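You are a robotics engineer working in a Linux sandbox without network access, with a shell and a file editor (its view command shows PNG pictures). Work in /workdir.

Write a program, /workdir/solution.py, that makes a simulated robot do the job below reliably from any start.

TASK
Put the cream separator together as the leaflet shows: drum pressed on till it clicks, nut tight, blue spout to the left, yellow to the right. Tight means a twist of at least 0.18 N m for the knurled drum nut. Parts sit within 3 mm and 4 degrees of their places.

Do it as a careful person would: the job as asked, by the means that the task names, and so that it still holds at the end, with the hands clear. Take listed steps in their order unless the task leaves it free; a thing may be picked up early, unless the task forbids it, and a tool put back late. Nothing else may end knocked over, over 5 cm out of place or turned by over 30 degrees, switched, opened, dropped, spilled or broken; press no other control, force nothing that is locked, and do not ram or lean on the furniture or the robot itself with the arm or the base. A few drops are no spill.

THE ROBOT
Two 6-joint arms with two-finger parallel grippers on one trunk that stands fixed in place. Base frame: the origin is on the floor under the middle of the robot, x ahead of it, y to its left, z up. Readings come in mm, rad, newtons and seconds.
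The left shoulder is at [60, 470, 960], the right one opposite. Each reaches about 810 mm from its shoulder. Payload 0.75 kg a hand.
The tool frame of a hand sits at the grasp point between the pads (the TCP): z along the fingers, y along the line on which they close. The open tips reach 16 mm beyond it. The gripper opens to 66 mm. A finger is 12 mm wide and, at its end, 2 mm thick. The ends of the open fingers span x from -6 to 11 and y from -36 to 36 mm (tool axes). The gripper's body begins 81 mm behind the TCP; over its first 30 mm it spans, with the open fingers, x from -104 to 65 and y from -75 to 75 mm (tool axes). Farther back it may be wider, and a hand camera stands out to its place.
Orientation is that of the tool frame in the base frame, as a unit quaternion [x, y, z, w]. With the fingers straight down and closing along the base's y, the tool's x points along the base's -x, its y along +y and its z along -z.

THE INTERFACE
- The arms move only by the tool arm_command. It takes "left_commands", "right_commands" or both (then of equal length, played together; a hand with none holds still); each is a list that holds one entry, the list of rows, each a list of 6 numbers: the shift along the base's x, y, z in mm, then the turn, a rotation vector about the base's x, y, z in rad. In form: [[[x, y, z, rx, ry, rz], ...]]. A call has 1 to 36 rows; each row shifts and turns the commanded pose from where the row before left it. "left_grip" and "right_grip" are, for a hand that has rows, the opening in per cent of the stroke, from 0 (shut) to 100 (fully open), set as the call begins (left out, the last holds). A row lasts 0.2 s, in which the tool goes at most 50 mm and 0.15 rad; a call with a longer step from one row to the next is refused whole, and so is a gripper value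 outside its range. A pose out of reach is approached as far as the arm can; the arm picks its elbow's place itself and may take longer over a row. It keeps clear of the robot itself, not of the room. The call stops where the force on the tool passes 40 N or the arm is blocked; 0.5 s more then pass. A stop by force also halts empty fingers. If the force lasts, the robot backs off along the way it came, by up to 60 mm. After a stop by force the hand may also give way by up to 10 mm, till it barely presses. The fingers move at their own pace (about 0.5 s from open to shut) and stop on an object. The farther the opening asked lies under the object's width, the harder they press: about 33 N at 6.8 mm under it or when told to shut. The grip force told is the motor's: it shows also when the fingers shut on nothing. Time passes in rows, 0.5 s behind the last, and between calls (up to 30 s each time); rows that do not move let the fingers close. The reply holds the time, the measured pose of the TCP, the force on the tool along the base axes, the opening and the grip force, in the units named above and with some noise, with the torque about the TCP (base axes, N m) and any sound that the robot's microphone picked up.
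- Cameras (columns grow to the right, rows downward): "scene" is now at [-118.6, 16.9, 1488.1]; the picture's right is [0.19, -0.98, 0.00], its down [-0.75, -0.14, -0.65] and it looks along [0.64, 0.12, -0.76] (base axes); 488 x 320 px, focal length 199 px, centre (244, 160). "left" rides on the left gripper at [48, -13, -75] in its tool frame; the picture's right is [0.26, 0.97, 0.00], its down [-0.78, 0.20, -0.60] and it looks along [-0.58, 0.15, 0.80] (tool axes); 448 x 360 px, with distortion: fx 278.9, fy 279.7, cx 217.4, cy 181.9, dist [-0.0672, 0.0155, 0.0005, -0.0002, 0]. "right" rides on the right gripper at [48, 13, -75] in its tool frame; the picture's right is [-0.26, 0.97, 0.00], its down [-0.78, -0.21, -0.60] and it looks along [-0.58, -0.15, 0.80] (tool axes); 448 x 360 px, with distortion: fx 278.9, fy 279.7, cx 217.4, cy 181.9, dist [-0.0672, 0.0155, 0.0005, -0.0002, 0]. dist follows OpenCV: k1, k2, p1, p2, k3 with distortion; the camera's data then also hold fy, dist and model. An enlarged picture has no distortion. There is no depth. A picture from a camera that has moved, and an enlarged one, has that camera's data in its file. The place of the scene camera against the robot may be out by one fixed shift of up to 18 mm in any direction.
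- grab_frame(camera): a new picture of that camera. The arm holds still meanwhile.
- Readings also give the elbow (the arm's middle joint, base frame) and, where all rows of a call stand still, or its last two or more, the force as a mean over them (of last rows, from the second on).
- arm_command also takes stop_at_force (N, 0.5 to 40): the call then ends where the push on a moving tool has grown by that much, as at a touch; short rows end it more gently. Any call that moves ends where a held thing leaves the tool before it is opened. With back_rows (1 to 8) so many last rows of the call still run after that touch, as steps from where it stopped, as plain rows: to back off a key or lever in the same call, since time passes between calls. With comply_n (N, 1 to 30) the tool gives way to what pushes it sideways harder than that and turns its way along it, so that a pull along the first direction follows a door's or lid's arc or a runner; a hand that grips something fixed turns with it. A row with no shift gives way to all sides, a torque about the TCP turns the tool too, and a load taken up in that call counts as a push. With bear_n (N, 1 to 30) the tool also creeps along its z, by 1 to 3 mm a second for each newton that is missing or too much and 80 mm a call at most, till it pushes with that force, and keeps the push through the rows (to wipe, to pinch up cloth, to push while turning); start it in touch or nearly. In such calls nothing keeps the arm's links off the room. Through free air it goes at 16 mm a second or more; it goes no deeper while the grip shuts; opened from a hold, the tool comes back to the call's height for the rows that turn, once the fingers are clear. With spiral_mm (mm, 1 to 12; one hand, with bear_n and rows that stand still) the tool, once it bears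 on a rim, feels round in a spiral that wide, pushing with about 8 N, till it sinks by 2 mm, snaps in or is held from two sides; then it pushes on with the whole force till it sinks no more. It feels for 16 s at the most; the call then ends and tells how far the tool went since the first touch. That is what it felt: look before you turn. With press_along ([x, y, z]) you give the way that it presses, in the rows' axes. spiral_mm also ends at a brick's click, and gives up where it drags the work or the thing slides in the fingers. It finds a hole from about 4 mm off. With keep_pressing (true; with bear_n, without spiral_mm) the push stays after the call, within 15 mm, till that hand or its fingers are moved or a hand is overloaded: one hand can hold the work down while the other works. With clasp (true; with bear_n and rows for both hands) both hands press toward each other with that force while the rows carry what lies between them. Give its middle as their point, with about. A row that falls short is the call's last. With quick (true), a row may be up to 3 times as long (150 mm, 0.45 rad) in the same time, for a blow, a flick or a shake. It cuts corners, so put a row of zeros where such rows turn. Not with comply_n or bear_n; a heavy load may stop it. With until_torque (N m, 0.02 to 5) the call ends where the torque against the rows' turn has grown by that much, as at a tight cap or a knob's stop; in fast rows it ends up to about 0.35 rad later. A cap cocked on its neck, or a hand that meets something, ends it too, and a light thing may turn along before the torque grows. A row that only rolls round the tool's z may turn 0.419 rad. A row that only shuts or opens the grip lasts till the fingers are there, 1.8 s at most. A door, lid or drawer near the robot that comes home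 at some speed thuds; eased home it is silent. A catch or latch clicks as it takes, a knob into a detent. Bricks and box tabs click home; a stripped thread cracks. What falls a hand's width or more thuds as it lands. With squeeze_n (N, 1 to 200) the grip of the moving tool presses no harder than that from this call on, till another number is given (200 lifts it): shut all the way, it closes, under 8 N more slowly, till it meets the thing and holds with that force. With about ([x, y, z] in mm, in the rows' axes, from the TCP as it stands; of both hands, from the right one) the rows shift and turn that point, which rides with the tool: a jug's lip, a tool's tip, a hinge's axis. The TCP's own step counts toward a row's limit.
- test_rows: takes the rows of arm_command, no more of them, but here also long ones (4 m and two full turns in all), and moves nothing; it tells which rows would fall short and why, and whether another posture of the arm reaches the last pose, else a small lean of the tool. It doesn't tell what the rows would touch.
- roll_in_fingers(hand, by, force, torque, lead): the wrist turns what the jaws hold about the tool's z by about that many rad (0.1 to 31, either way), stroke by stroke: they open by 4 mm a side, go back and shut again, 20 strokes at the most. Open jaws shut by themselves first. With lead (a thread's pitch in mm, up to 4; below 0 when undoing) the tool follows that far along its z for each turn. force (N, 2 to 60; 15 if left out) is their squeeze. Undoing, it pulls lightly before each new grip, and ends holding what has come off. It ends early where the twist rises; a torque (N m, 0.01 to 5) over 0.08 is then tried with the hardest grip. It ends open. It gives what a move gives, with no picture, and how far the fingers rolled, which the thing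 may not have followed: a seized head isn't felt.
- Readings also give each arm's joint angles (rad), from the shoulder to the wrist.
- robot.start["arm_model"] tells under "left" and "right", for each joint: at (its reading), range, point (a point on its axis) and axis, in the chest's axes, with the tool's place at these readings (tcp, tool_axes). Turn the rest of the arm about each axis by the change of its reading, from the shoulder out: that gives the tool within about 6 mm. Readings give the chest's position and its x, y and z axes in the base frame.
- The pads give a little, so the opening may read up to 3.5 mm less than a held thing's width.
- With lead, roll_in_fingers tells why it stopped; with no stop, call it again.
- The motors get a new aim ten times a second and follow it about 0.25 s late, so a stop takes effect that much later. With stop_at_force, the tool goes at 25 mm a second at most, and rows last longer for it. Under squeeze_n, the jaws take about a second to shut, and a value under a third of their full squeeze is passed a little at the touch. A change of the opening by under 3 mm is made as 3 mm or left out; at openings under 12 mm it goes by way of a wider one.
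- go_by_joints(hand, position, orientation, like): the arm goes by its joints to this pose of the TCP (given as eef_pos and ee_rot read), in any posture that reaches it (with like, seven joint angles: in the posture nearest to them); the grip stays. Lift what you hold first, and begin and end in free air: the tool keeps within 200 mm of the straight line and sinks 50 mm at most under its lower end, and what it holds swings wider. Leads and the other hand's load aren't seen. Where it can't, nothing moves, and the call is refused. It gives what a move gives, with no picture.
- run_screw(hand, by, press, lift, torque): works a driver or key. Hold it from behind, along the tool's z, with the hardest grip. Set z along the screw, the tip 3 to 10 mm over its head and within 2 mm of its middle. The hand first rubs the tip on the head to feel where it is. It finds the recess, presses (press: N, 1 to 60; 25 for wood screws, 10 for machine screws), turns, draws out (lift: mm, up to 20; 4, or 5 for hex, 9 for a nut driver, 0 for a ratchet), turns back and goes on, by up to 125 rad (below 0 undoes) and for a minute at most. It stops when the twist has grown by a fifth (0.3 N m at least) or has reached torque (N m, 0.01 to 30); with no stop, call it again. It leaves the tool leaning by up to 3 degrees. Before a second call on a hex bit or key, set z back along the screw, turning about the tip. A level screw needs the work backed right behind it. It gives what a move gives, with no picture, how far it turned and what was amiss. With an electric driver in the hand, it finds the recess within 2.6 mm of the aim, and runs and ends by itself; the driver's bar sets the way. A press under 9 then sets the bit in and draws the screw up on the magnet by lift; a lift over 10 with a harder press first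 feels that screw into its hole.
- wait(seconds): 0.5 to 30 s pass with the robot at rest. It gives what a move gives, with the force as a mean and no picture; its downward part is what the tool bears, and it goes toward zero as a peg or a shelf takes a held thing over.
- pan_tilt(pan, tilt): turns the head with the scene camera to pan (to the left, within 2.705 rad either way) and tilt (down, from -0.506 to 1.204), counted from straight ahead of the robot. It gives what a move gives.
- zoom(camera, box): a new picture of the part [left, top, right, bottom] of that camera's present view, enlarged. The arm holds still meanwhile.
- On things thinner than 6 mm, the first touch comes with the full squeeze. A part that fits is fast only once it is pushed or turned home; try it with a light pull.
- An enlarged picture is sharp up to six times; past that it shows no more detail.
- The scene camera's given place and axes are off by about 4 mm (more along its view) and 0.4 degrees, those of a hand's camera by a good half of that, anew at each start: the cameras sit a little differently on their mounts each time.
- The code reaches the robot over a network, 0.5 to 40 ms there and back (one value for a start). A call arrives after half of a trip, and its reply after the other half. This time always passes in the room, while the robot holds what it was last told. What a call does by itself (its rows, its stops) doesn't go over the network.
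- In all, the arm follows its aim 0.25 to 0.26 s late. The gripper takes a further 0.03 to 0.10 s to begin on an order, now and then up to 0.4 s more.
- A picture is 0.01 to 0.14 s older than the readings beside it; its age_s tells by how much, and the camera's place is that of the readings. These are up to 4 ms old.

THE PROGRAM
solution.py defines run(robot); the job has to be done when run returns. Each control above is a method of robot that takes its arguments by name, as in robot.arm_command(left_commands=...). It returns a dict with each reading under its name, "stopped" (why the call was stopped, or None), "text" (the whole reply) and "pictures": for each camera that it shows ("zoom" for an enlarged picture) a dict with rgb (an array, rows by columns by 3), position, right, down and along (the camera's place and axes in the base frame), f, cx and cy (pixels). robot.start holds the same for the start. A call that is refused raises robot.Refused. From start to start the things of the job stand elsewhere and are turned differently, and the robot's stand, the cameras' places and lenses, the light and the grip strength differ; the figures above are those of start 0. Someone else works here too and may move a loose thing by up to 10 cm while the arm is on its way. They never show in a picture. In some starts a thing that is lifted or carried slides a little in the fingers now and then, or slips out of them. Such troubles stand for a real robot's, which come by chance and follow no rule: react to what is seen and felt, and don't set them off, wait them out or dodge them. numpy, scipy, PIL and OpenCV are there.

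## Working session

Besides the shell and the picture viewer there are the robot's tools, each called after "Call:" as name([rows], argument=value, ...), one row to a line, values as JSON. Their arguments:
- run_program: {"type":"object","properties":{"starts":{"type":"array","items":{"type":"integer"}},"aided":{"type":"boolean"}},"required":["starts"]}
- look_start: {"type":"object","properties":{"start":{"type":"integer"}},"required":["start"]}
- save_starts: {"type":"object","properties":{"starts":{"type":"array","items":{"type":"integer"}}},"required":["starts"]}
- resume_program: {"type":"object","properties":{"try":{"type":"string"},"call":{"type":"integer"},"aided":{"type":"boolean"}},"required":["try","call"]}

Start 0 reads:
t: 0.0
left_eef_pos: [294.3, 196.7, 1110.5]
left_ee_rot: [0.002, 1.0, 0.007, -0.007]
left_contact_force: [0.2, 0.1, 0.9]
left_moment: [-0.01, 0.05, -0.02]
left_gripper_width: 66.1
left_grasp_force: 0.1
left_joint angles: [0.86, 0.03, 0.0, 1.367, 0.002, 1.766, 0.857]
left_elbow: [104.9, 418.1, 1258.2]
right_eef_pos: [271.6, -97.2, 1057.8]
right_ee_rot: [-0.003, 1.0, -0.01, -0.007]
right_contact_force: [0.1, -0.1, -0.2]
right_moment: [0.01, -0.03, 0.0]
right_gripper_width: 66.1
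right_grasp_force: 0.0
right_joint angles: [1.054, 0.258, 0.0, 1.237, 0.003, 1.669, 1.047]
right_elbow: [126.0, -352.8, 1235.0]
chest position: [0.1, 0.1, 960.0]
chest axes: [[1.0, 0.0, 0.0], [0.0, 1.0, 0.0], [0.0, 0.0, 1.0]]
head pan, tilt: [0.188, 0.864]
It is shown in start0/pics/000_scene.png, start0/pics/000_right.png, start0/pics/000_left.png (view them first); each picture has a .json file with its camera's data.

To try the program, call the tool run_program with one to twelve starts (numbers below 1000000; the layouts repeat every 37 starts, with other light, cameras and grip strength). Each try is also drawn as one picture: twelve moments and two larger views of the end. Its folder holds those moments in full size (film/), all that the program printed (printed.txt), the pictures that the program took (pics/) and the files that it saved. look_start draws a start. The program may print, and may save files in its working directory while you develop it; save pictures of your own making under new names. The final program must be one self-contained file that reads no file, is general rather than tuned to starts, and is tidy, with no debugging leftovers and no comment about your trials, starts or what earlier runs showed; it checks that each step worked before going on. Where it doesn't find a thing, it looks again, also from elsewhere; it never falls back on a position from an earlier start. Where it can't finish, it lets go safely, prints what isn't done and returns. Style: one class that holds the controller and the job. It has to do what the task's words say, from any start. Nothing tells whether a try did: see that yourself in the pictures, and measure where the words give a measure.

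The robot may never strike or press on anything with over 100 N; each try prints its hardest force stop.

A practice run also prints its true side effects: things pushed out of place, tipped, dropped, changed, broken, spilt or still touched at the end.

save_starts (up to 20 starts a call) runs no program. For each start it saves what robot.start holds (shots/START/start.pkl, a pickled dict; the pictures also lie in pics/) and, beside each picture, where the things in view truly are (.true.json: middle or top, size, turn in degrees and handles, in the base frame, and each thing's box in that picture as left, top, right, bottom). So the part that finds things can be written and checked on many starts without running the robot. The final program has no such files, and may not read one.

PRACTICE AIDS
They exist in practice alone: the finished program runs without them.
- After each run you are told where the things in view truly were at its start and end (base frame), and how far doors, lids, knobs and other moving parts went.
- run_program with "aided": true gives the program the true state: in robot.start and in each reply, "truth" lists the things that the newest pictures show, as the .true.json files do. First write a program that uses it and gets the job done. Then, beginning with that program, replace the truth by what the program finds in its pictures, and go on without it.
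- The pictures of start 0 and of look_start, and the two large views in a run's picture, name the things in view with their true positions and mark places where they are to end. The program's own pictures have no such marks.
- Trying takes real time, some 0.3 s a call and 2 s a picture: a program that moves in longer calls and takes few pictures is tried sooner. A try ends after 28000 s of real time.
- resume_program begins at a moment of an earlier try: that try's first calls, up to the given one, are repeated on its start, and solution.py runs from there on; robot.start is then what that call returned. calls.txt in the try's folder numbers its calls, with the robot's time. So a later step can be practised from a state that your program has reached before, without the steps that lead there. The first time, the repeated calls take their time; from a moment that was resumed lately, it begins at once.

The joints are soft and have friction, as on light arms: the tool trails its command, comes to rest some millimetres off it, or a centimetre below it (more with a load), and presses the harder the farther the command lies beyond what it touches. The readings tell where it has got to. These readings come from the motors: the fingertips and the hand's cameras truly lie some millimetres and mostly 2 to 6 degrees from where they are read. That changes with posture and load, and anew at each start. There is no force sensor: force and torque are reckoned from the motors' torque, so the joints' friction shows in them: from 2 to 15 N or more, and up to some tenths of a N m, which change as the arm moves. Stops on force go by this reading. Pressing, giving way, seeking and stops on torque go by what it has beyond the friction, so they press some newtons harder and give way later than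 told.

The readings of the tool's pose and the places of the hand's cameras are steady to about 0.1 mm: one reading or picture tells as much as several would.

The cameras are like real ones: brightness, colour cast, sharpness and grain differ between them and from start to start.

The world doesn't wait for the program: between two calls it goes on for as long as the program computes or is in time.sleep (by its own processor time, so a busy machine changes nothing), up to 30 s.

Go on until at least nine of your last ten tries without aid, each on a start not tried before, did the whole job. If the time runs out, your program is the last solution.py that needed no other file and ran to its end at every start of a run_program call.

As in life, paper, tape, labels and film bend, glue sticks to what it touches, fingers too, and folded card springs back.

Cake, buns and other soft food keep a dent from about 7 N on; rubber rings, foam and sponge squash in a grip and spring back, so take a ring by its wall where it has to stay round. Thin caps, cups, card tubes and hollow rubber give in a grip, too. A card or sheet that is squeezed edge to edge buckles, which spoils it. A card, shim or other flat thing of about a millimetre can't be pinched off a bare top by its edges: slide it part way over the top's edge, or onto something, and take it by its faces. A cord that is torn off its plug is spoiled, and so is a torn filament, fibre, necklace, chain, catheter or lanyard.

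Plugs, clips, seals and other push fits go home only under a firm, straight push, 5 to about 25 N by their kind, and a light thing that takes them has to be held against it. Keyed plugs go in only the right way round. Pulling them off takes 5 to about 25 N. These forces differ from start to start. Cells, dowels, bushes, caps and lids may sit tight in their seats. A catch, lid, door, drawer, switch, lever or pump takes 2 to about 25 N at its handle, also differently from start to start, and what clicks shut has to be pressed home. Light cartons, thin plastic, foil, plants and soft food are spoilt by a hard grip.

```bash
cd /workdir; ls -laR . | head -50; cat start0/pics/*.json; nproc; free -g; python3 -c "import cv2, scipy, numpy; print(cv2.__version__, scipy.__version__, numpy.__version__)"; pip list 2>/dev/null
```

```text
.:
total 16
drwxr-xr-x  4 agent agent 4096 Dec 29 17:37 .
drwxr-xr-x 22 root  root  4096 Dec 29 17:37 ..
drwxr-xr-x  2 agent agent 4096 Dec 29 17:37 pics
drwxr-xr-x  3 agent agent 4096 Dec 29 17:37 start0

./pics:
total 8
drwxr-xr-x 2 agent agent 4096 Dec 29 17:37 .
drwxr-xr-x 4 agent agent 4096 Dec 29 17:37 ..

./start0:
total 12
drwxr-xr-x 3 agent agent 4096 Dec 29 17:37 .
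drwxr-xr-x 4 agent agent 4096 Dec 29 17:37 ..
drwxr-xr-x 2 agent agent 4096 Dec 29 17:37 pics

./start0/pics:
total 756
drwxr-xr-x 2 agent agent   4096 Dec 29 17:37 .
drwxr-xr-x 3 agent agent   4096 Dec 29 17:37 ..
-rw-r--r-- 1 agent agent    275 Jan  1  1970 000_left.json
-rw-r--r-- 1 agent agent 252724 Jan  1  1970 000_left.png
-rw-r--r-- 1 agent agent    277 Jan  1  1970 000_right.json
-rw-r--r-- 1 agent agent 221098 Jan  1  1970 000_right.png
-rw-r--r-- 1 agent agent    195 Jan  1  1970 000_scene.json
-rw-r--r-- 1 agent agent 276370 Jan  1  1970 000_scene.png
{"position": [247.7, 182.8, 1185.4], "right": [-0.2529, 0.9674, 0.0177], "down": [0.7854, 0.1945, 0.5877], "along": [0.5651, 0.1625, -0.8089], "f": 278.9, "cx": 217.4, "cy": 181.9, "fy": 279.7, "dist": [-0.0672, 0.0155, 0.0005, -0.0002, 0], "model": "radial", "age_s": 0.031}{"position": [224.9, -83.7, 1134.4], "right": [0.2491, 0.9682, -0.0217], "down": [0.7854, -0.1888, 0.5895], "along": [0.5666, -0.1639, -0.8075], "f": 278.9, "cx": 217.4, "cy": 181.9, "fy": 279.7, "dist": [-0.0672, 0.0155, 0.0005, -0.0002, 0], "model": "radial", "age_s": 0.033}{"position": [-118.6, 16.9, 1488.1], "right": [0.188, -0.9822, 0.0], "down": [-0.7469, -0.1429, -0.6494], "along": [0.6378, 0.1221, -0.7605], "f": 199.2, "cx": 244.0, "cy": 160.0, "age_s": 0.023}2
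               total        used        free      shared  buff/cache   available
Mem:               3           0           3           0           0           3
Swap:              0           0           0
4.12.0 1.16.1 2.3.5
```

View /workdir/start0/pics/000_scene.png

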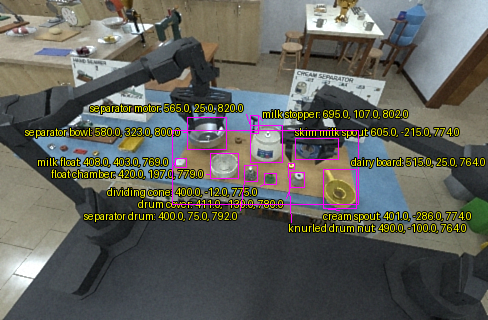

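View /workdir/start0/pics/000_right.png

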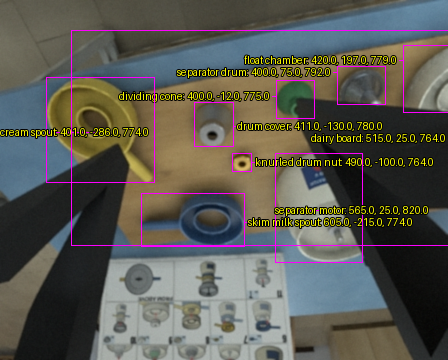

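View /workdir/start0/pics/000_left.png

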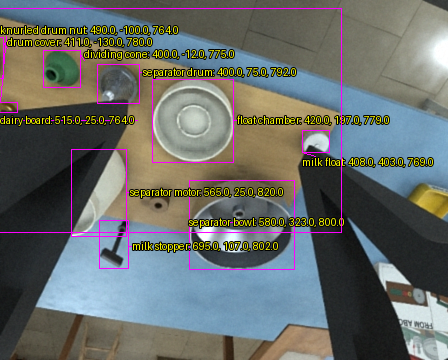

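Call:
save_starts(starts=[0,1,2,3,4,5,6,7,8,9,10,11,12,13,14,15,16,17,18,19])

```text
shots/0: start.pkl, pics/000_scene.true.json, pics/000_right.true.json, pics/000_left.true.json
shots/1: start.pkl, pics/000_scene.true.json, pics/000_right.true.json, pics/000_left.true.json
shots/2: start.pkl, pics/000_scene.true.json, pics/000_right.true.json, pics/000_left.true.json
shots/3: start.pkl, pics/000_scene.true.json, pics/000_right.true.json, pics/000_left.true.json
shots/4: start.pkl, pics/000_scene.true.json, pics/000_right.true.json, pics/000_left.true.json
shots/5: start.pkl, pics/000_scene.true.json, pics/000_right.true.json, pics/000_left.true.json
shots/6: start.pkl, pics/000_scene.true.json, pics/000_right.true.json, pics/000_left.true.json
shots/7: start.pkl, pics/000_scene.true.json, pics/000_right.true.json, pics/000_left.true.json
shots/8: start.pkl, pics/000_scene.true.json, pics/000_right.true.json, pics/000_left.true.json
shots/9: start.pkl, pics/000_scene.true.json, pics/000_right.true.json, pics/000_left.true.json
shots/10: start.pkl, pics/000_scene.true.json, pics/000_right.true.json, pics/000_left.true.json
shots/11: start.pkl, pics/000_scene.true.json, pics/000_right.true.json, pics/000_left.true.json
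shots/12: start.pkl, pics/000_scene.true.json, pics/000_right.true.json, pics/000_left.true.json
shots/13: start.pkl, pics/000_scene.true.json, pics/000_right.true.json, pics/000_left.true.json
shots/14: start.pkl, pics/000_scene.true.json, pics/000_right.true.json, pics/000_left.true.json
shots/15: start.pkl, pics/000_scene.true.json, pics/000_right.true.json, pics/000_left.true.json
shots/16: start.pkl, pics/000_scene.true.json, pics/000_right.true.json, pics/000_left.true.json
shots/17: start.pkl, pics/000_scene.true.json, pics/000_right.true.json, pics/000_left.true.json
shots/18: start.pkl, pics/000_scene.true.json, pics/000_right.true.json, pics/000_left.true.json
shots/19: start.pkl, pics/000_scene.true.json, pics/000_right.true.json, pics/000_left.true.json
```

Call:
look_start(start=1)

```text
t: 0.0
left_eef_pos: [345.8, 69.3, 1009.9]
left_ee_rot: [0.003, 1.0, 0.01, -0.007]
left_contact_force: [0.0, 0.5, 0.2]
left_moment: [-0.03, 0.0, -0.02]
left_gripper_width: 66.1
left_grasp_force: 0.1
left_joint angles: [0.951, 0.506, 0.0, 1.011, 0.002, 1.648, 0.946]
left_elbow: [175.0, 308.9, 1193.0]
right_eef_pos: [278.6, -218.3, 1126.3]
right_ee_rot: [-0.002, 1.0, -0.007, -0.006]
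right_contact_force: [0.2, -0.4, 0.2]
right_moment: [0.05, -0.01, -0.01]
right_gripper_width: 66.1
right_grasp_force: 0.0
right_joint angles: [0.855, -0.052, 0.0, 1.41, 0.0, 1.803, 0.852]
right_elbow: [88.9, -436.9, 1263.0]
chest position: [-0.3, -0.0, 960.0]
chest axes: [[1.0, 0.0, 0.0], [0.0, 1.0, 0.0], [0.0, 0.0, 1.0]]
head pan, tilt: [-0.141, 0.77]
pictures: runs/002_start1/pics/000_scene.png, runs/002_start1/pics/000_right.png, runs/002_start1/pics/000_left.png
```

```bash
cd /workdir; python3 -c "
import json
for c in ['scene']:
    d=json.load(open(f'shots/0/pics/000_{c}.true.json'))
    print(type(d))
    for t in (d if isinstance(d,list) else d.items()): print(t)
import pickle
s=pickle.load(open('shots/0/start.pkl','rb'))
for k,v in s.items():
    if k!='pictures': print(k,':',v)
for k,v in s['pictures'].items(): print(k,{a:(b if a!='rgb' else b.shape) for a,b in v.items()})
"
```

```text
<class 'dict'>
('time_s', 0.0)
('things', [{'name': 'dividing cone', 'centre': [400.0, -12.0, 775.0], 'size': [52.0, 52.0, 34.0], 'yaw': -90.0, 'tilt': 0, 'foot_top_z': [758.0, 792.0], 'box': [264, 173, 276, 184]}, {'name': 'drum cover', 'centre': [411.0, -130.0, 780.0], 'size': [58.0, 58.0, 44.0], 'yaw': 51.0, 'tilt': 0, 'foot_top_z': [758.0, 802.0], 'box': [290, 172, 304, 187]}, {'name': 'skim milk spout', 'centre': [605.0, -215.0, 774.0], 'size': [120.0, 201.0, 32.0], 'yaw': 0.0, 'tilt': 0, 'foot_top_z': [758.0, 790.0], 'box': [295, 138, 338, 159]}, {'name': 'cream spout', 'centre': [401.0, -286.0, 774.0], 'size': [120.0, 186.0, 32.0], 'yaw': 107.0, 'tilt': 0, 'foot_top_z': [758.0, 790.0], 'box': [323, 169, 356, 208]}, {'name': 'float chamber', 'centre': [420.0, 197.0, 779.0], 'size': [120.0, 120.0, 42.0], 'yaw': -90.0, 'tilt': 0, 'foot_top_z': [758.0, 800.0], 'box': [210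, 153, 238, 178]}, {'name': 'milk float', 'centre': [408.0, 403.0, 769.0], 'size': [43.0, 43.0, 23.0], 'yaw': 18.0, 'tilt': 0, 'foot_top_z': [758.0, 781.0], 'box': [175, 158, 186, 167]}, {'name': 'separator bowl', 'centre': [580.0, 323.0, 800.0], 'size': [184.0, 184.0, 84.0], 'yaw': -90.0, 'tilt': 0, 'foot_top_z': [758.0, 842.0], 'box': [187, 117, 226, 149]}, {'name': 'milk stopper', 'centre': [695.0, 107.0, 802.0], 'size': [44.0, 20.0, 104.0], 'yaw': -122.0, 'tilt': 0, 'foot_top_z': [750.0, 854.0], 'box': [250, 115, 258, 133]}, {'name': 'separator drum', 'centre': [400.0, 75.0, 792.0], 'size': [58.0, 58.0, 69.0], 'yaw': -90.0, 'tilt': 0, 'foot_top_z': [758.0, 827.0], 'box': [244, 165, 257, 181]}, {'name': 'knurled drum nut', 'centre': [490.0, -100.0, 764.0], 'size': [29.0, 29.0, 12.0], 'yaw': -90.0, 'tilt': 0, 'foot_top_z': [758.0, 770.0], 'box': [288, 163, 294, 169]}, {'name': 'separator motor', 'centre': [565.0, 25.0, 820.0], 'size': [152.0, 152.0, 124.0], 'yaw': -90.0, 'tilt': 0, 'foot_top_z': [758.0, 882.0], 'box': [250, 125, 282, 162]}, {'name': 'dairy board', 'centre': [515.0, 25.0, 764.0], 'size': [800.0, 330.0, 28.0], 'yaw': -90.0, 'tilt': 0, 'foot_top_z': [750.0, 778.0], 'box': [172, 130, 358, 204]}])
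stopped : None
text : t: 0.0
left_eef_pos: [294.3, 196.7, 1110.5]
left_ee_rot: [0.002, 1.0, 0.007, -0.007]
left_contact_force: [0.2, 0.1, 0.9]
left_moment: [-0.01, 0.05, -0.02]
left_gripper_width: 66.1
left_grasp_force: 0.1
left_joint angles: [0.86, 0.03, 0.0, 1.367, 0.002, 1.766, 0.857]
left_elbow: [104.9, 418.1, 1258.2]
right_eef_pos: [271.6, -97.2, 1057.8]
right_ee_rot: [-0.003, 1.0, -0.01, -0.007]
right_contact_force: [0.1, -0.1, -0.2]
right_moment: [0.01, -0.03, 0.0]
right_gripper_width: 66.1
right_grasp_force: 0.0
right_joint angles: [1.054, 0.258, 0.0, 1.237, 0.003, 1.669, 1.047]
right_elbow: [126.0, -352.8, 1235.0]
chest position: [0.1, 0.1, 960.0]
chest axes: [[1.0, 0.0, 0.0], [0.0, 1.0, 0.0], [0.0, 0.0, 1.0]]
head pan, tilt: [0.188, 0.864]
t : 0.0
left_eef_pos : [294.3, 196.7, 1110.5]
left_ee_rot : [0.002, 1.0, 0.007, -0.007]
left_contact_force : [0.2, 0.1, 0.9]
left_moment : [-0.01, 0.05, -0.02]
left_gripper_width : 66.1
left_grasp_force : 0.1
left_joint angles : [0.86, 0.03, 0.0, 1.367, 0.002, 1.766, 0.857]
left_elbow : [104.9, 418.1, 1258.2]
right_eef_pos : [271.6, -97.2, 1057.8]
right_ee_rot : [-0.003, 1.0, -0.01, -0.007]
right_contact_force : [0.1, -0.1, -0.2]
right_moment : [0.01, -0.03, 0.0]
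right_gripper_width : 66.1
right_grasp_force : 0.0
right_joint angles : [1.054, 0.258, 0.0, 1.237, 0.003, 1.669, 1.047]
right_elbow : [126.0, -352.8, 1235.0]
chest position : [0.1, 0.1, 960.0]
chest axes : [[1.0, 0.0, 0.0], [0.0, 1.0, 0.0], [0.0, 0.0, 1.0]]
head pan, tilt : [0.188, 0.864]
arm_model : {'left': {'at': [0.86097, 0.03054, 0.0, 1.36607, 0.00175, 1.76592, 0.85678], 'range': [[-3.05433, 3.05433], [-1.81514, 1.22173], [0.0, 0.0], [0.03491, 3.10669], [-3.05433, 3.05433], [-1.8326, 2.19911], [-3.05433, 3.05433]], 'point': [[60.0, 470.0, -48.0], [60.0, 470.0, 0.0], [60.0, 470.0, 0.0], [104.8, 417.9, 298.0], [233.1, 268.5, 332.7], [297.3, 193.8, 350.0], [295.8, 195.4, 245.3]], 'axis': [[0.0, 0.0, -1.0], [0.7584, 0.6517, 0.0], [0.0, 0.0, 0.0], [0.7584, 0.6517, 0.0], [-0.6419, 0.747, -0.1733], [0.7586, 0.6515, -0.0017], [0.0149, -0.0147, 0.9998]], 'slides': [False, False, False, False, False, False, False], 'tcp': [294.4, 196.8, 150.3], 'tool_axes': [[-0.9999, 0.0036, 0.0141], [0.0038, 0.9999, 0.0147], [-0.0141, 0.0147, -0.9998]]}, 'right': {'at': [1.05366, 0.25831, 0.0, 1.23726, 0.00279, 1.66888, 1.04685], 'range': [[-3.05433, 3.05433], [-1.81514, 1.22173], [0.0, 0.0], [0.03491, 3.10669], [-3.05433, 3.05433], [-1.8326, 2.19911], [-3.05433, 3.05433]], 'point': [[60.0, -470.0, -48.1], [60.0, -470.0, 0.0], [60.0, -470.0, 0.0], [126.4, -353.3, 274.8], [225.0, -180.0, 289.8], [274.3, -93.3, 297.3], [272.8, -95.2, 192.6]], 'axis': [[0.0, 0.0, 1.0], [-0.8692, 0.4945, 0.0], [0.0, 0.0, 0.0], [-0.8692, 0.4945, 0.0], [0.4931, 0.8668, 0.0751], [-0.8693, 0.4943, 0.0028], [-0.0138, -0.0186, -0.9997]], 'slides': [False, False, False, False, False, False, False], 'tcp': [271.6, -97.0, 97.7], 'tool_axes': [[-0.9999, -0.006, 0.0131], [-0.0063, 0.9998, -0.0185], [-0.013, -0.0186, -0.9997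]]}}
scene {'position': array([-118.6,   16.9, 1488.1]), 'right': array([ 0.188 , -0.9822,  0.    ]), 'down': array([-0.7469, -0.1429, -0.6494]), 'along': array([ 0.6378,  0.1221, -0.7605]), 'f': 199.2, 'cx': 244.0, 'cy': 160.0, 'age_s': 0.023, 'rgb': (320, 488, 3)}
right {'position': array([ 224.9,  -83.7, 1134.4]), 'right': array([ 0.2491,  0.9682, -0.0217]), 'down': array([ 0.7854, -0.1888,  0.5895]), 'along': array([ 0.5666, -0.1639, -0.8075]), 'f': 278.9, 'cx': 217.4, 'cy': 181.9, 'fy': 279.7, 'dist': array([-0.0672,  0.0155,  0.0005, -0.0002,  0.    ]), 'model': 'radial', 'age_s': 0.033, 'rgb': (360, 448, 3)}
left {'position': array([ 247.7,  182.8, 1185.4]), 'right': array([-0.2529,  0.9674,  0.0177]), 'down': array([0.7854, 0.1945, 0.5877]), 'along': array([ 0.5651,  0.1625, -0.8089]), 'f': 278.9, 'cx': 217.4, 'cy': 181.9, 'fy': 279.7, 'dist': array([-0.0672,  0.0155,  0.0005, -0.0002,  0.    ]), 'model': 'radial', 'age_s': 0.031, 'rgb': (360, 448, 3)}
```

View /workdir/runs/002_start1/pics/000_scene.png

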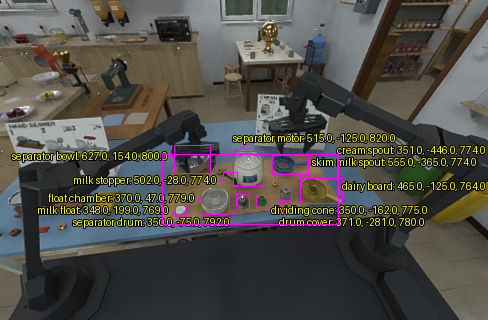

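Call:
save_starts(starts=[20,21,22,23,24,25,26,27,28,29,30,31,32,33,34,35,36])

```text
shots/20: start.pkl, pics/000_scene.true.json, pics/000_right.true.json, pics/000_left.true.json
shots/21: start.pkl, pics/000_scene.true.json, pics/000_right.true.json, pics/000_left.true.json
shots/22: start.pkl, pics/000_scene.true.json, pics/000_right.true.json, pics/000_left.true.json
shots/23: start.pkl, pics/000_scene.true.json, pics/000_right.true.json, pics/000_left.true.json
shots/24: start.pkl, pics/000_scene.true.json, pics/000_right.true.json, pics/000_left.true.json
shots/25: start.pkl, pics/000_scene.true.json, pics/000_right.true.json, pics/000_left.true.json
shots/26: start.pkl, pics/000_scene.true.json, pics/000_right.true.json, pics/000_left.true.json
shots/27: start.pkl, pics/000_scene.true.json, pics/000_right.true.json, pics/000_left.true.json
shots/28: start.pkl, pics/000_scene.true.json, pics/000_right.true.json, pics/000_left.true.json
shots/29: start.pkl, pics/000_scene.true.json, pics/000_right.true.json, pics/000_left.true.json
shots/30: start.pkl, pics/000_scene.true.json, pics/000_right.true.json, pics/000_left.true.json
shots/31: start.pkl, pics/000_scene.true.json, pics/000_right.true.json, pics/000_left.true.json
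shots/32: start.pkl, pics/000_scene.true.json, pics/000_right.true.json, pics/000_left.true.json
shots/33: start.pkl, pics/000_scene.true.json, pics/000_right.true.json, pics/000_left.true.json
shots/34: start.pkl, pics/000_scene.true.json, pics/000_right.true.json, pics/000_left.true.json
shots/35: start.pkl, pics/000_scene.true.json, pics/000_right.true.json, pics/000_left.true.json
shots/36: start.pkl, pics/000_scene.true.json, pics/000_right.true.json, pics/000_left.true.json
```

```bash
cd /workdir; cat > tab.py <<'E'
import json,pickle,numpy as np
rows={}
for s in range(37):
    th={}
    for c in ['scene','left','right']:
        try: d=json.load(open(f'shots/{s}/pics/000_{c}.true.json'))
        except: continue
        for t in d['things']: th[t['name']]=t
    rows[s]=th
names=sorted({n for th in rows.values() for n in th})
print(names)
for s,th in rows.items():
    if 'dairy board' not in th: continue
    b=th['dairy board']; m=th['separator motor']
    print(s,b['centre'],b['yaw'],b['foot_top_z'],'motor',m['centre'],m['yaw'], m['size'])
for n in names:
    print('==',n)
    for s,th in rows.items():
        if n in th and 'separator motor' in th:
            t=th[n]; m=np.array(th['separator motor']['centre']); 
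            print('  ',s,(np.array(t['centre'])-[m[0],m[1],0]).tolist(),t['size'],t['yaw'],t['tilt'],[k for k in t if k not in('name','centre','size','yaw','tilt','foot_top_z','box')]) if s<12 else None
E
python3 tab.py
```

```text
['cream spout', 'dairy board', 'dividing cone', 'drum cover', 'float chamber', 'knurled drum nut', 'milk float', 'milk stopper', 'separator bowl', 'separator drum', 'separator motor', 'skim milk spout']
0 [515.0, 25.0, 764.0] -90.0 [750.0, 778.0] motor [565.0, 25.0, 820.0] -90.0 [152.0, 152.0, 124.0]
1 [465.0, -125.0, 764.0] -90.0 [750.0, 778.0] motor [515.0, -125.0, 820.0] -90.0 [152.0, 152.0, 124.0]
2 [465.0, -25.0, 764.0] -90.0 [750.0, 778.0] motor [515.0, -25.0, 820.0] -90.0 [152.0, 152.0, 124.0]
3 [465.0, -75.0, 764.0] -90.0 [750.0, 778.0] motor [515.0, -75.0, 820.0] -90.0 [152.0, 152.0, 124.0]
4 [465.0, -25.0, 764.0] -90.0 [750.0, 778.0] motor [515.0, -25.0, 820.0] -90.0 [152.0, 152.0, 124.0]
5 [515.0, -125.0, 764.0] -90.0 [750.0, 778.0] motor [565.0, -125.0, 820.0] -90.0 [152.0, 152.0, 124.0]
6 [515.0, -75.0, 764.0] -90.0 [750.0, 778.0] motor [565.0, -75.0, 820.0] -90.0 [152.0, 152.0, 124.0]
7 [515.0, -125.0, 764.0] -90.0 [750.0, 778.0] motor [565.0, -125.0, 820.0] -90.0 [152.0, 152.0, 124.0]
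8 [465.0, -25.0, 764.0] -90.0 [750.0, 778.0] motor [515.0, -25.0, 820.0] -90.0 [152.0, 152.0, 124.0]
9 [465.0, -25.0, 764.0] -90.0 [750.0, 778.0] motor [515.0, -25.0, 820.0] -90.0 [152.0, 152.0, 124.0]
10 [465.0, -25.0, 764.0] -90.0 [750.0, 778.0] motor [515.0, -25.0, 820.0] -90.0 [152.0, 152.0, 124.0]
11 [465.0, -25.0, 764.0] -90.0 [750.0, 778.0] motor [515.0, -25.0, 820.0] -90.0 [152.0, 152.0, 124.0]
12 [465.0, -25.0, 764.0] -90.0 [750.0, 778.0] motor [515.0, -25.0, 820.0] -90.0 [152.0, 152.0, 124.0]
13 [465.0, -25.0, 764.0] -90.0 [750.0, 778.0] motor [515.0, -25.0, 820.0] -90.0 [152.0, 152.0, 124.0]
14 [465.0, -25.0, 764.0] -90.0 [750.0, 778.0] motor [515.0, -25.0, 820.0] -90.0 [152.0, 152.0, 124.0]
15 [465.0, -25.0, 764.0] -90.0 [750.0, 778.0] motor [515.0, -25.0, 820.0] -90.0 [152.0, 152.0, 124.0]
16 [515.0, 75.0, 764.0] -90.0 [750.0, 778.0] motor [565.0, 75.0, 820.0] -90.0 [152.0, 152.0, 124.0]
17 [465.0, 75.0, 764.0] -90.0 [750.0, 778.0] motor [515.0, 75.0, 820.0] -90.0 [152.0, 152.0, 124.0]
18 [465.0, -25.0, 764.0] -90.0 [750.0, 778.0] motor [515.0, -25.0, 820.0] -90.0 [152.0, 152.0, 124.0]
19 [515.0, 75.0, 764.0] -90.0 [750.0, 778.0] motor [565.0, 75.0, 820.0] -90.0 [152.0, 152.0, 124.0]
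20 [565.0, -25.0, 764.0] -90.0 [750.0, 778.0] motor [615.0, -25.0, 820.0] -90.0 [152.0, 152.0, 124.0]
21 [465.0, -25.0, 764.0] -90.0 [750.0, 778.0] motor [515.0, -25.0, 820.0] -90.0 [152.0, 152.0, 124.0]
22 [465.0, 25.0, 764.0] -90.0 [750.0, 778.0] motor [515.0, 25.0, 820.0] -90.0 [152.0, 152.0, 124.0]
23 [465.0, -25.0, 764.0] -90.0 [750.0, 778.0] motor [515.0, -25.0, 820.0] -90.0 [152.0, 152.0, 124.0]
24 [465.0, 25.0, 764.0] -90.0 [750.0, 778.0] motor [515.0, 25.0, 820.0] -90.0 [152.0, 152.0, 124.0]
25 [465.0, -125.0, 764.0] -90.0 [750.0, 778.0] motor [515.0, -125.0, 820.0] -90.0 [152.0, 152.0, 124.0]
26 [465.0, -25.0, 764.0] -90.0 [750.0, 778.0] motor [515.0, -25.0, 820.0] -90.0 [152.0, 152.0, 124.0]
27 [465.0, -25.0, 764.0] -90.0 [750.0, 778.0] motor [515.0, -25.0, 820.0] -90.0 [152.0, 152.0, 124.0]
28 [515.0, -75.0, 764.0] -90.0 [750.0, 778.0] motor [565.0, -75.0, 820.0] -90.0 [152.0, 152.0, 124.0]
29 [415.0, -75.0, 764.0] -90.0 [750.0, 778.0] motor [465.0, -75.0, 820.0] -90.0 [152.0, 152.0, 124.0]
30 [465.0, -125.0, 764.0] -90.0 [750.0, 778.0] motor [515.0, -125.0, 820.0] -90.0 [152.0, 152.0, 124.0]
31 [465.0, -25.0, 764.0] -90.0 [750.0, 778.0] motor [515.0, -25.0, 820.0] -90.0 [152.0, 152.0, 124.0]
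32 [465.0, 25.0, 764.0] -90.0 [750.0, 778.0] motor [515.0, 25.0, 820.0] -90.0 [152.0, 152.0, 124.0]
33 [515.0, -75.0, 764.0] -90.0 [750.0, 778.0] motor [565.0, -75.0, 820.0] -90.0 [152.0, 152.0, 124.0]
34 [465.0, -75.0, 764.0] -90.0 [750.0, 778.0] motor [515.0, -75.0, 820.0] -90.0 [152.0, 152.0, 124.0]
35 [465.0, -75.0, 764.0] -90.0 [750.0, 778.0] motor [515.0, -75.0, 820.0] -90.0 [152.0, 152.0, 124.0]
36 [465.0, -25.0, 764.0] -90.0 [750.0, 778.0] motor [515.0, -25.0, 820.0] -90.0 [152.0, 152.0, 124.0]
== cream spout
   0 [-164.0, -311.0, 774.0] [120.0, 186.0, 32.0] 107.0 0 []
   1 [-164.0, -321.0, 774.0] [120.0, 186.0, 32.0] -38.0 0 []
   2 [-157.0, -307.0, 774.0] [120.0, 186.0, 32.0] -67.0 0 []
   3 [-125.0, -287.0, 774.0] [120.0, 186.0, 32.0] 180.0 0 []
   4 [-153.0, -295.0, 774.0] [120.0, 186.0, 32.0] 50.0 0 []
   5 [-143.0, -315.0, 774.0] [120.0, 186.0, 32.0] 133.0 0 []
   6 [-125.0, -287.0, 774.0] [120.0, 186.0, 32.0] 180.0 0 []
   7 [-156.0, -269.0, 774.0] [120.0, 186.0, 32.0] 102.0 0 []
   8 [-153.0, -313.0, 774.0] [120.0, 186.0, 32.0] -26.0 0 []
   9 [-150.0, -287.0, 774.0] [120.0, 186.0, 32.0] 179.0 0 []
   10 [-125.0, -287.0, 774.0] [120.0, 186.0, 32.0] 180.0 0 []
   11 [-144.0, -266.0, 774.0] [120.0, 186.0, 32.0] -89.0 0 []
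== dairy board
   0 [-50.0, 0.0, 764.0] [800.0, 330.0, 28.0] -90.0 0 []
   1 [-50.0, 0.0, 764.0] [800.0, 330.0, 28.0] -90.0 0 []
   2 [-50.0, 0.0, 764.0] [800.0, 330.0, 28.0] -90.0 0 []
   3 [-50.0, 0.0, 764.0] [800.0, 330.0, 28.0] -90.0 0 []
   4 [-50.0, 0.0, 764.0] [800.0, 330.0, 28.0] -90.0 0 []
   5 [-50.0, 0.0, 764.0] [800.0, 330.0, 28.0] -90.0 0 []
   6 [-50.0, 0.0, 764.0] [800.0, 330.0, 28.0] -90.0 0 []
   7 [-50.0, 0.0, 764.0] [800.0, 330.0, 28.0] -90.0 0 []
   8 [-50.0, 0.0, 764.0] [800.0, 330.0, 28.0] -90.0 0 []
   9 [-50.0, 0.0, 764.0] [800.0, 330.0, 28.0] -90.0 0 []
   10 [-50.0, 0.0, 764.0] [800.0, 330.0, 28.0] -90.0 0 []
   11 [-50.0, 0.0, 764.0] [800.0, 330.0, 28.0] -90.0 0 []
== dividing cone
   0 [-165.0, -37.0, 775.0] [52.0, 52.0, 34.0] -90.0 0 []
   1 [-165.0, -37.0, 775.0] [52.0, 52.0, 34.0] -90.0 0 []
   2 [-211.0, -24.0, 775.0] [52.0, 52.0, 34.0] 101.0 0 []
   3 [-165.0, -37.0, 775.0] [52.0, 52.0, 34.0] -90.0 0 []
   4 [-165.0, -37.0, 775.0] [52.0, 52.0, 34.0] -90.0 0 []
   5 [-165.0, -37.0, 775.0] [52.0, 52.0, 34.0] -90.0 0 []
   6 [-187.0, -28.0, 775.0] [52.0, 52.0, 34.0] -45.0 0 []
   7 [-173.0, -48.0, 775.0] [52.0, 52.0, 34.0] 88.0 0 []
   8 [-165.0, -37.0, 775.0] [52.0, 52.0, 34.0] -90.0 0 []
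   9 [-231.0, -35.0, 772.0] [52.0, 52.0, 34.0] -18.0 12 []
   10 [-165.0, -37.0, 775.0] [52.0, 52.0, 34.0] -90.0 0 []
   11 [-165.0, -37.0, 775.0] [52.0, 52.0, 34.0] -90.0 0 []
== drum cover
   0 [-154.0, -155.0, 780.0] [58.0, 58.0, 44.0] 51.0 0 []
   1 [-144.0, -156.0, 780.0] [58.0, 58.0, 44.0] -5.0 0 []
   2 [-175.0, -160.0, 780.0] [58.0, 58.0, 44.0] -123.0 0 []
   3 [-206.0, -143.0, 780.0] [58.0, 58.0, 44.0] -107.0 0 []
   4 [-165.0, -123.0, 780.0] [58.0, 58.0, 44.0] -90.0 0 []
   5 [-202.0, -122.0, 780.0] [58.0, 58.0, 44.0] -135.0 0 []
   6 [-147.0, -136.0, 780.0] [58.0, 58.0, 44.0] -139.0 0 []
   7 [-165.0, -123.0, 780.0] [58.0, 58.0, 44.0] -90.0 0 []
   8 [-168.0, -140.0, 780.0] [58.0, 58.0, 44.0] -110.0 0 []
   9 [-134.0, -129.0, 780.0] [58.0, 58.0, 44.0] -106.0 0 []
   10 [-141.0, -115.0, 780.0] [58.0, 58.0, 44.0] -171.0 0 []
   11 [-189.0, -134.0, 780.0] [58.0, 58.0, 44.0] 119.0 0 []
== float chamber
   0 [-145.0, 172.0, 779.0] [120.0, 120.0, 42.0] -90.0 0 []
   1 [-145.0, 172.0, 779.0] [120.0, 120.0, 42.0] -90.0 0 []
   2 [-160.0, 196.0, 779.0] [120.0, 120.0, 42.0] 45.0 0 []
   3 [-149.0, 204.0, 779.0] [120.0, 120.0, 42.0] -21.0 0 []
   4 [-145.0, 172.0, 779.0] [120.0, 120.0, 42.0] -90.0 0 []
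   5 [-192.0, 209.0, 779.0] [120.0, 120.0, 42.0] 149.0 0 []
   6 [-177.0, 220.0, 779.0] [120.0, 120.0, 42.0] 16.0 0 []
   7 [-155.0, 197.0, 779.0] [120.0, 120.0, 42.0] 85.0 0 []
   8 [-178.0, 210.0, 779.0] [120.0, 120.0, 42.0] 139.0 0 []
   9 [-145.0, 172.0, 779.0] [120.0, 120.0, 42.0] -90.0 0 []
   10 [-186.0, 187.0, 779.0] [120.0, 120.0, 42.0] -85.0 0 []
   11 [-145.0, 172.0, 779.0] [120.0, 120.0, 42.0] -90.0 0 []
== knurled drum nut
   0 [-75.0, -125.0, 764.0] [29.0, 29.0, 12.0] -90.0 0 []
   1 [-75.0, -125.0, 764.0] [29.0, 29.0, 12.0] -90.0 0 []
   2 [-90.0, -125.0, 764.0] [29.0, 29.0, 12.0] 119.0 0 []
   3 [-56.0, -148.0, 764.0] [29.0, 29.0, 12.0] 125.0 0 []
   4 [-77.0, -110.0, 764.0] [29.0, 29.0, 12.0] 93.0 0 []
   5 [-75.0, -125.0, 764.0] [29.0, 29.0, 12.0] -90.0 0 []
   6 [-75.0, -125.0, 764.0] [29.0, 29.0, 12.0] -90.0 0 []
   7 [-75.0, -125.0, 764.0] [29.0, 29.0, 12.0] -90.0 0 []
   8 [-11.0, -111.0, 764.0] [29.0, 29.0, 12.0] 82.0 0 []
   9 [-68.0, -113.0, 764.0] [29.0, 29.0, 12.0] 100.0 0 []
   10 [-65.0, -148.0, 764.0] [29.0, 29.0, 12.0] -157.0 0 []
   11 [-75.0, -125.0, 764.0] [29.0, 29.0, 12.0] -90.0 0 []
== milk float
   0 [-157.0, 378.0, 769.0] [43.0, 43.0, 23.0] 18.0 0 []
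   1 [-167.0, 324.0, 769.0] [43.0, 43.0, 23.0] -57.0 0 []
   2 [-150.0, 329.0, 769.0] [43.0, 43.0, 23.0] -177.0 0 []
   3 [-120.0, 360.0, 769.0] [43.0, 43.0, 23.0] 126.0 0 []
   4 [-226.0, 276.0, 767.0] [43.0, 43.0, 23.0] -73.0 17 []
   5 [-144.0, 362.0, 769.0] [43.0, 43.0, 23.0] 118.0 0 []
   6 [-95.0, 344.0, 769.0] [43.0, 43.0, 23.0] 169.0 0 []
   7 [-124.0, 370.0, 769.0] [43.0, 43.0, 23.0] 87.0 0 []
   8 [-132.0, 352.0, 769.0] [43.0, 43.0, 23.0] -48.0 0 []
   9 [-225.0, 321.0, 767.0] [43.0, 43.0, 23.0] -52.0 18 []
   10 [-175.0, 392.0, 769.0] [43.0, 43.0, 23.0] -27.0 0 []
   11 [-224.0, 308.0, 767.0] [43.0, 43.0, 23.0] -103.0 19 []
== milk stopper
   0 [130.0, 82.0, 802.0] [44.0, 20.0, 104.0] -122.0 0 []
   1 [-13.0, 97.0, 774.0] [44.0, 20.0, 104.0] 36.0 80 []
   2 [113.0, -45.0, 810.0] [44.0, 20.0, 104.0] -53.0 0 []
   3 [122.0, 145.0, 802.0] [44.0, 20.0, 104.0] 109.0 0 []
   4 [131.0, 90.0, 802.0] [44.0, 20.0, 104.0] -138.0 0 []
   5 [107.0, 125.0, 810.0] [44.0, 20.0, 104.0] -107.0 0 []
   6 [110.0, 136.0, 810.0] [44.0, 20.0, 104.0] 139.0 0 []
   7 [32.0, 114.0, 810.0] [44.0, 20.0, 104.0] -38.0 0 []
   8 [55.0, 121.0, 810.0] [44.0, 20.0, 104.0] -22.0 0 []
   9 [63.0, 167.0, 810.0] [44.0, 20.0, 104.0] -56.0 0 []
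   10 [64.0, -107.0, 810.0] [44.0, 20.0, 104.0] -154.0 0 []
   11 [87.0, 114.0, 810.0] [44.0, 20.0, 104.0] 44.0 0 []
== separator bowl
   0 [15.0, 298.0, 800.0] [184.0, 184.0, 84.0] -90.0 0 []
   1 [112.0, 279.0, 800.0] [184.0, 184.0, 84.0] 161.0 0 []
   2 [86.0, 311.0, 800.0] [184.0, 184.0, 84.0] -44.0 0 []
   3 [53.0, 301.0, 800.0] [184.0, 184.0, 84.0] -13.0 0 []
   4 [15.0, 298.0, 800.0] [184.0, 184.0, 84.0] -90.0 0 []
   5 [15.0, 298.0, 800.0] [184.0, 184.0, 84.0] -90.0 0 []
   6 [78.0, 311.0, 800.0] [184.0, 184.0, 84.0] 79.0 0 []
   7 [15.0, 298.0, 800.0] [184.0, 184.0, 84.0] -90.0 0 []
   8 [15.0, 298.0, 800.0] [184.0, 184.0, 84.0] -90.0 0 []
   9 [15.0, 298.0, 800.0] [184.0, 184.0, 84.0] -90.0 0 []
   10 [15.0, 298.0, 800.0] [184.0, 184.0, 84.0] -90.0 0 []
   11 [15.0, 298.0, 800.0] [184.0, 184.0, 84.0] -90.0 0 []
== separator drum
   0 [-165.0, 50.0, 792.0] [58.0, 58.0, 69.0] -90.0 0 []
   1 [-165.0, 50.0, 792.0] [58.0, 58.0, 69.0] -90.0 0 []
   2 [-165.0, 50.0, 792.0] [58.0, 58.0, 69.0] -90.0 0 []
   3 [-186.0, 48.0, 792.0] [58.0, 58.0, 69.0] -90.0 0 []
   4 [-165.0, 50.0, 792.0] [58.0, 58.0, 69.0] -90.0 0 []
   5 [-187.0, 60.0, 792.0] [58.0, 58.0, 69.0] 26.0 0 []
   6 [-188.0, 57.0, 792.0] [58.0, 58.0, 69.0] 96.0 0 []
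   7 [-226.0, 52.0, 791.0] [58.0, 58.0, 69.0] 113.0 15 []
   8 [-168.0, 66.0, 792.0] [58.0, 58.0, 69.0] 10.0 0 []
   9 [-165.0, 50.0, 792.0] [58.0, 58.0, 69.0] -90.0 0 []
   10 [-214.0, 50.0, 792.0] [58.0, 58.0, 69.0] 102.0 0 []
   11 [-165.0, 50.0, 792.0] [58.0, 58.0, 69.0] -90.0 0 []
== separator motor
   0 [0.0, 0.0, 820.0] [152.0, 152.0, 124.0] -90.0 0 []
   1 [0.0, 0.0, 820.0] [152.0, 152.0, 124.0] -90.0 0 []
   2 [0.0, 0.0, 820.0] [152.0, 152.0, 124.0] -90.0 0 []
   3 [0.0, 0.0, 820.0] [152.0, 152.0, 124.0] -90.0 0 []
   4 [0.0, 0.0, 820.0] [152.0, 152.0, 124.0] -90.0 0 []
   5 [0.0, 0.0, 820.0] [152.0, 152.0, 124.0] -90.0 0 []
   6 [0.0, 0.0, 820.0] [152.0, 152.0, 124.0] -90.0 0 []
   7 [0.0, 0.0, 820.0] [152.0, 152.0, 124.0] -90.0 0 []
   8 [0.0, 0.0, 820.0] [152.0, 152.0, 124.0] -90.0 0 []
   9 [0.0, 0.0, 820.0] [152.0, 152.0, 124.0] -90.0 0 []
   10 [0.0, 0.0, 820.0] [152.0, 152.0, 124.0] -90.0 0 []
   11 [0.0, 0.0, 820.0] [152.0, 152.0, 124.0] -90.0 0 []
== skim milk spout
   0 [40.0, -240.0, 774.0] [120.0, 201.0, 32.0] 0.0 0 []
   1 [40.0, -240.0, 774.0] [120.0, 201.0, 32.0] 0.0 0 []
   2 [40.0, -240.0, 774.0] [120.0, 201.0, 32.0] 0.0 0 []
   3 [40.0, -240.0, 774.0] [120.0, 201.0, 32.0] 0.0 0 []
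   4 [40.0, -240.0, 774.0] [120.0, 201.0, 32.0] 0.0 0 []
   5 [40.0, -240.0, 774.0] [120.0, 201.0, 32.0] 0.0 0 []
   6 [40.0, -240.0, 774.0] [120.0, 201.0, 32.0] 0.0 0 []
   7 [40.0, -240.0, 774.0] [120.0, 201.0, 32.0] 0.0 0 []
   8 [25.0, -246.0, 774.0] [120.0, 201.0, 32.0] -1.0 0 []
   9 [38.0, -285.0, 774.0] [120.0, 201.0, 32.0] -1.0 0 []
   10 [40.0, -240.0, 774.0] [120.0, 201.0, 32.0] 0.0 0 []
   11 [40.0, -240.0, 774.0] [120.0, 201.0, 32.0] 0.0 0 []
```

```bash
cd /workdir; ls; cat > tab2.py <<'E'
import json,pickle,numpy as np
rows={}
for s in range(37):
    th={}
    for c in ['scene','left','right']:
        try: d=json.load(open(f'shots/{s}/pics/000_{c}.true.json'))
        except: continue
        for t in d['things']: th[t['name']]=t
    rows[s]=th
names=['separator drum','dividing cone','drum cover','knurled drum nut','skim milk spout','cream spout','float chamber','milk float','separator bowl','milk stopper']
print('      '+' | '.join(n[-14:].ljust(14) for n in names))
for s,th in rows.items():
    m=np.array(th['separator motor']['centre'])
    o=[]
    for n in names:
        if n not in th: o.append('--'); continue
        t=th[n]; p=np.array(t['centre'])-[m[0],m[1],0]
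        o.append(f"{p[0]:.0f},{p[1]:.0f}"+(f",z{p[2]:.0f}" if 'stopper' in n else '')+(f",y{t['yaw']:.0f}" if 'spout' in n else '')+(f" T{t['tilt']}" if t['tilt'] else ''))
    print(s,'|'.join(o))
E
python3 tab2.py
```

```text
pics
runs
shots
start0
tab.py
      separator drum | dividing cone  | drum cover     | urled drum nut | kim milk spout | cream spout    | float chamber  | milk float     | separator bowl | milk stopper  
0 -165,50|-165,-37|-154,-155|-75,-125|40,-240,y0|-164,-311,y107|-145,172|-157,378|15,298|130,82,z802
1 -165,50|-165,-37|-144,-156|-75,-125|40,-240,y0|-164,-321,y-38|-145,172|-167,324|112,279|-13,97,z774 T80
2 -165,50|-211,-24|-175,-160|-90,-125|40,-240,y0|-157,-307,y-67|-160,196|-150,329|86,311|113,-45,z810
3 -186,48|-165,-37|-206,-143|-56,-148|40,-240,y0|-125,-287,y180|-149,204|-120,360|53,301|122,145,z802
4 -165,50|-165,-37|-165,-123|-77,-110|40,-240,y0|-153,-295,y50|-145,172|-226,276 T17|15,298|131,90,z802
5 -187,60|-165,-37|-202,-122|-75,-125|40,-240,y0|-143,-315,y133|-192,209|-144,362|15,298|107,125,z810
6 -188,57|-187,-28|-147,-136|-75,-125|40,-240,y0|-125,-287,y180|-177,220|-95,344|78,311|110,136,z810
7 -226,52 T15|-173,-48|-165,-123|-75,-125|40,-240,y0|-156,-269,y102|-155,197|-124,370|15,298|32,114,z810
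8 -168,66|-165,-37|-168,-140|-11,-111|25,-246,y-1|-153,-313,y-26|-178,210|-132,352|15,298|55,121,z810
9 -165,50|-231,-35 T12|-134,-129|-68,-113|38,-285,y-1|-150,-287,y179|-145,172|-225,321 T18|15,298|63,167,z810
10 -214,50|-165,-37|-141,-115|-65,-148|40,-240,y0|-125,-287,y180|-186,187|-175,392|15,298|64,-107,z810
11 -165,50|-165,-37|-189,-134|-75,-125|40,-240,y0|-144,-266,y-89|-145,172|-224,308 T19|15,298|87,114,z810
12 -194,42|-151,-100|-23,148|-75,-125|40,-240,y0|-159,-281,y23|-145,172|-151,355|15,298|55,119,z810
13 -205,55|-165,-37|-142,-155|-59,-110|40,-240,y0|-165,-327,y-34|-145,172|-41,153|67,303|39,116,z810
14 -198,40|-165,-37|-183,-123|-103,-154|40,-240,y0|-128,-298,y-27|-145,172|-130,314|122,242 T8|137,63,z802
15 -188,40|-176,-36|-165,-123|-75,-125|40,-240,y0|-125,-287,y180|-178,173|-207,375|61,269|126,73,z802
16 -203,41|-144,-137|-12,-134|-75,-125|33,-291,y-2|-125,-287,y180|-145,172|-136,274|20,312|105,-79,z810
17 -203,59|-165,-37|-165,-123|-61,-111|40,-240,y0|-153,-268,y-65|-154,224|-164,340|110,286|189,198,z759 T93
18 -165,50|-201,-82|-156,-167|-63,-175|40,-240,y0|-161,-316,y-65|-145,172|-124,317|94,294|108,128,z810
19 -214,16|-57,132|-202,-115|-97,-132|28,-234,y-172|-125,-287,y180|-180,155|-118,388|15,298|96,152,z810
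20 -158,61|-227,-62 T14|-158,-162|-55,-192|40,-240,y0|-191,-309,y7|-145,172|-189,346|15,298|13,183,z810
21 -207,61|-165,-37|-185,-133|-66,-112|40,-240,y0|-125,-287,y180|-145,172|-221,298 T22|15,298|132,152,z802
22 -206,30|-33,142|-197,-117|-105,-160|40,-240,y0|-173,-310,y16|-176,163|-178,379|95,317|137,-1,z802
23 -165,50|-165,-37|-148,-148|-64,-116|40,-240,y0|-161,-316,y-6|-145,172|-170,344|36,287|132,138,z802
24 -165,50|-165,-37|-210,-128|-60,-140|40,-240,y0|-122,-287,y-8|-183,177|-195,322|97,314|80,119,z810
25 -165,50|-165,-37|-165,-123|-75,-125|40,-240,y0|-164,-291,y-20|-145,172|-194,296|15,298|-32,168,z767 T93
26 -204,59|-158,-30|-171,-181|-51,-167|40,-240,y0|-131,-333,y-9|-145,172|-184,326|15,298|110,149,z810
27 -209,54|-123,110|-165,-123|-75,-125|40,-240,y0|-141,-275,y-36|-174,247|-163,387|15,298|131,78,z802
28 -165,50|-227,-35 T14|-207,-127|-75,-152|40,-240,y0|-125,-287,y-180|-177,170|-199,344|15,298|13,136,z810
29 -165,50|-165,-37|-165,-123|-101,-143|40,-240,y0|-125,-287,y180|-145,172|-152,382|15,298|110,173,z810
30 -227,50 T15|-165,-37|-165,-123|-75,-125|40,-240,y0|-152,-272,y17|-145,172|-102,369|99,287|126,138,z802
31 -178,57|-213,-48|-209,-130|-63,-149|40,-240,y0|-142,-312,y-140|-130,174|-226,338 T17|86,319|128,-59,z802
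32 -165,50|-165,-37|-202,-129|-98,-152|40,-240,y0|-142,-316,y-96|-145,172|-180,365|114,266|91,126,z810
33 -202,62|-221,-25 T17|-97,-132|-16,-108|40,-240,y0|-125,-287,y-180|-191,228|-143,363|15,298|124,128,z802
34 -165,50|-204,-82|-213,-161|-137,-181|40,-240,y0|-151,-331,y32|-194,222|-227,356 T16|36,235|127,31,z802
35 -165,50|-165,-37|-225,-121 T14|-128,-147|40,-240,y0|-152,-303,y-30|-145,172|-176,354|15,298|122,-8,z802
36 -165,50|-192,-27|-222,-130 T16|-88,-158|40,-240,y0|-125,-287,y-180|-145,172|-143,395|15,298|130,165,z802
```

```bash
cd /workdir; cat > solution.py <<'E'
import numpy as np
from scipy.spatial.transform import Rotation as Rot
def run(robot):
    # move right arm away, zoom leaflet
    r=robot.arm_command(right_commands=[[[0,-30,0,0,0,0]]*10], left_commands=[[[-5,30,0,0,0,0]]*10])
    print(r['text'])
    print({k:(v if k!='pictures' else list(v)) for k,v in r.items() if k not in('text',)})
    r=robot.grab_frame(camera='scene')
    r=robot.zoom(camera='scene',box=[285,60,390,135])
    print(r['text']); print({k:(v if k!='rgb' else v.shape) for k,v in r['pictures']['zoom'].items()})
    r=robot.zoom(camera='scene',box=[290,65,345,105])
    r=robot.zoom(camera='scene',box=[335,65,390,110])
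    r=robot.zoom(camera='scene',box=[165,110,270,185])
    r=robot.zoom(camera='scene',box=[255,125,365,210])
    r=robot.zoom(camera='scene',box=[60,50,160,120])
E
```

```text
(no output)
```

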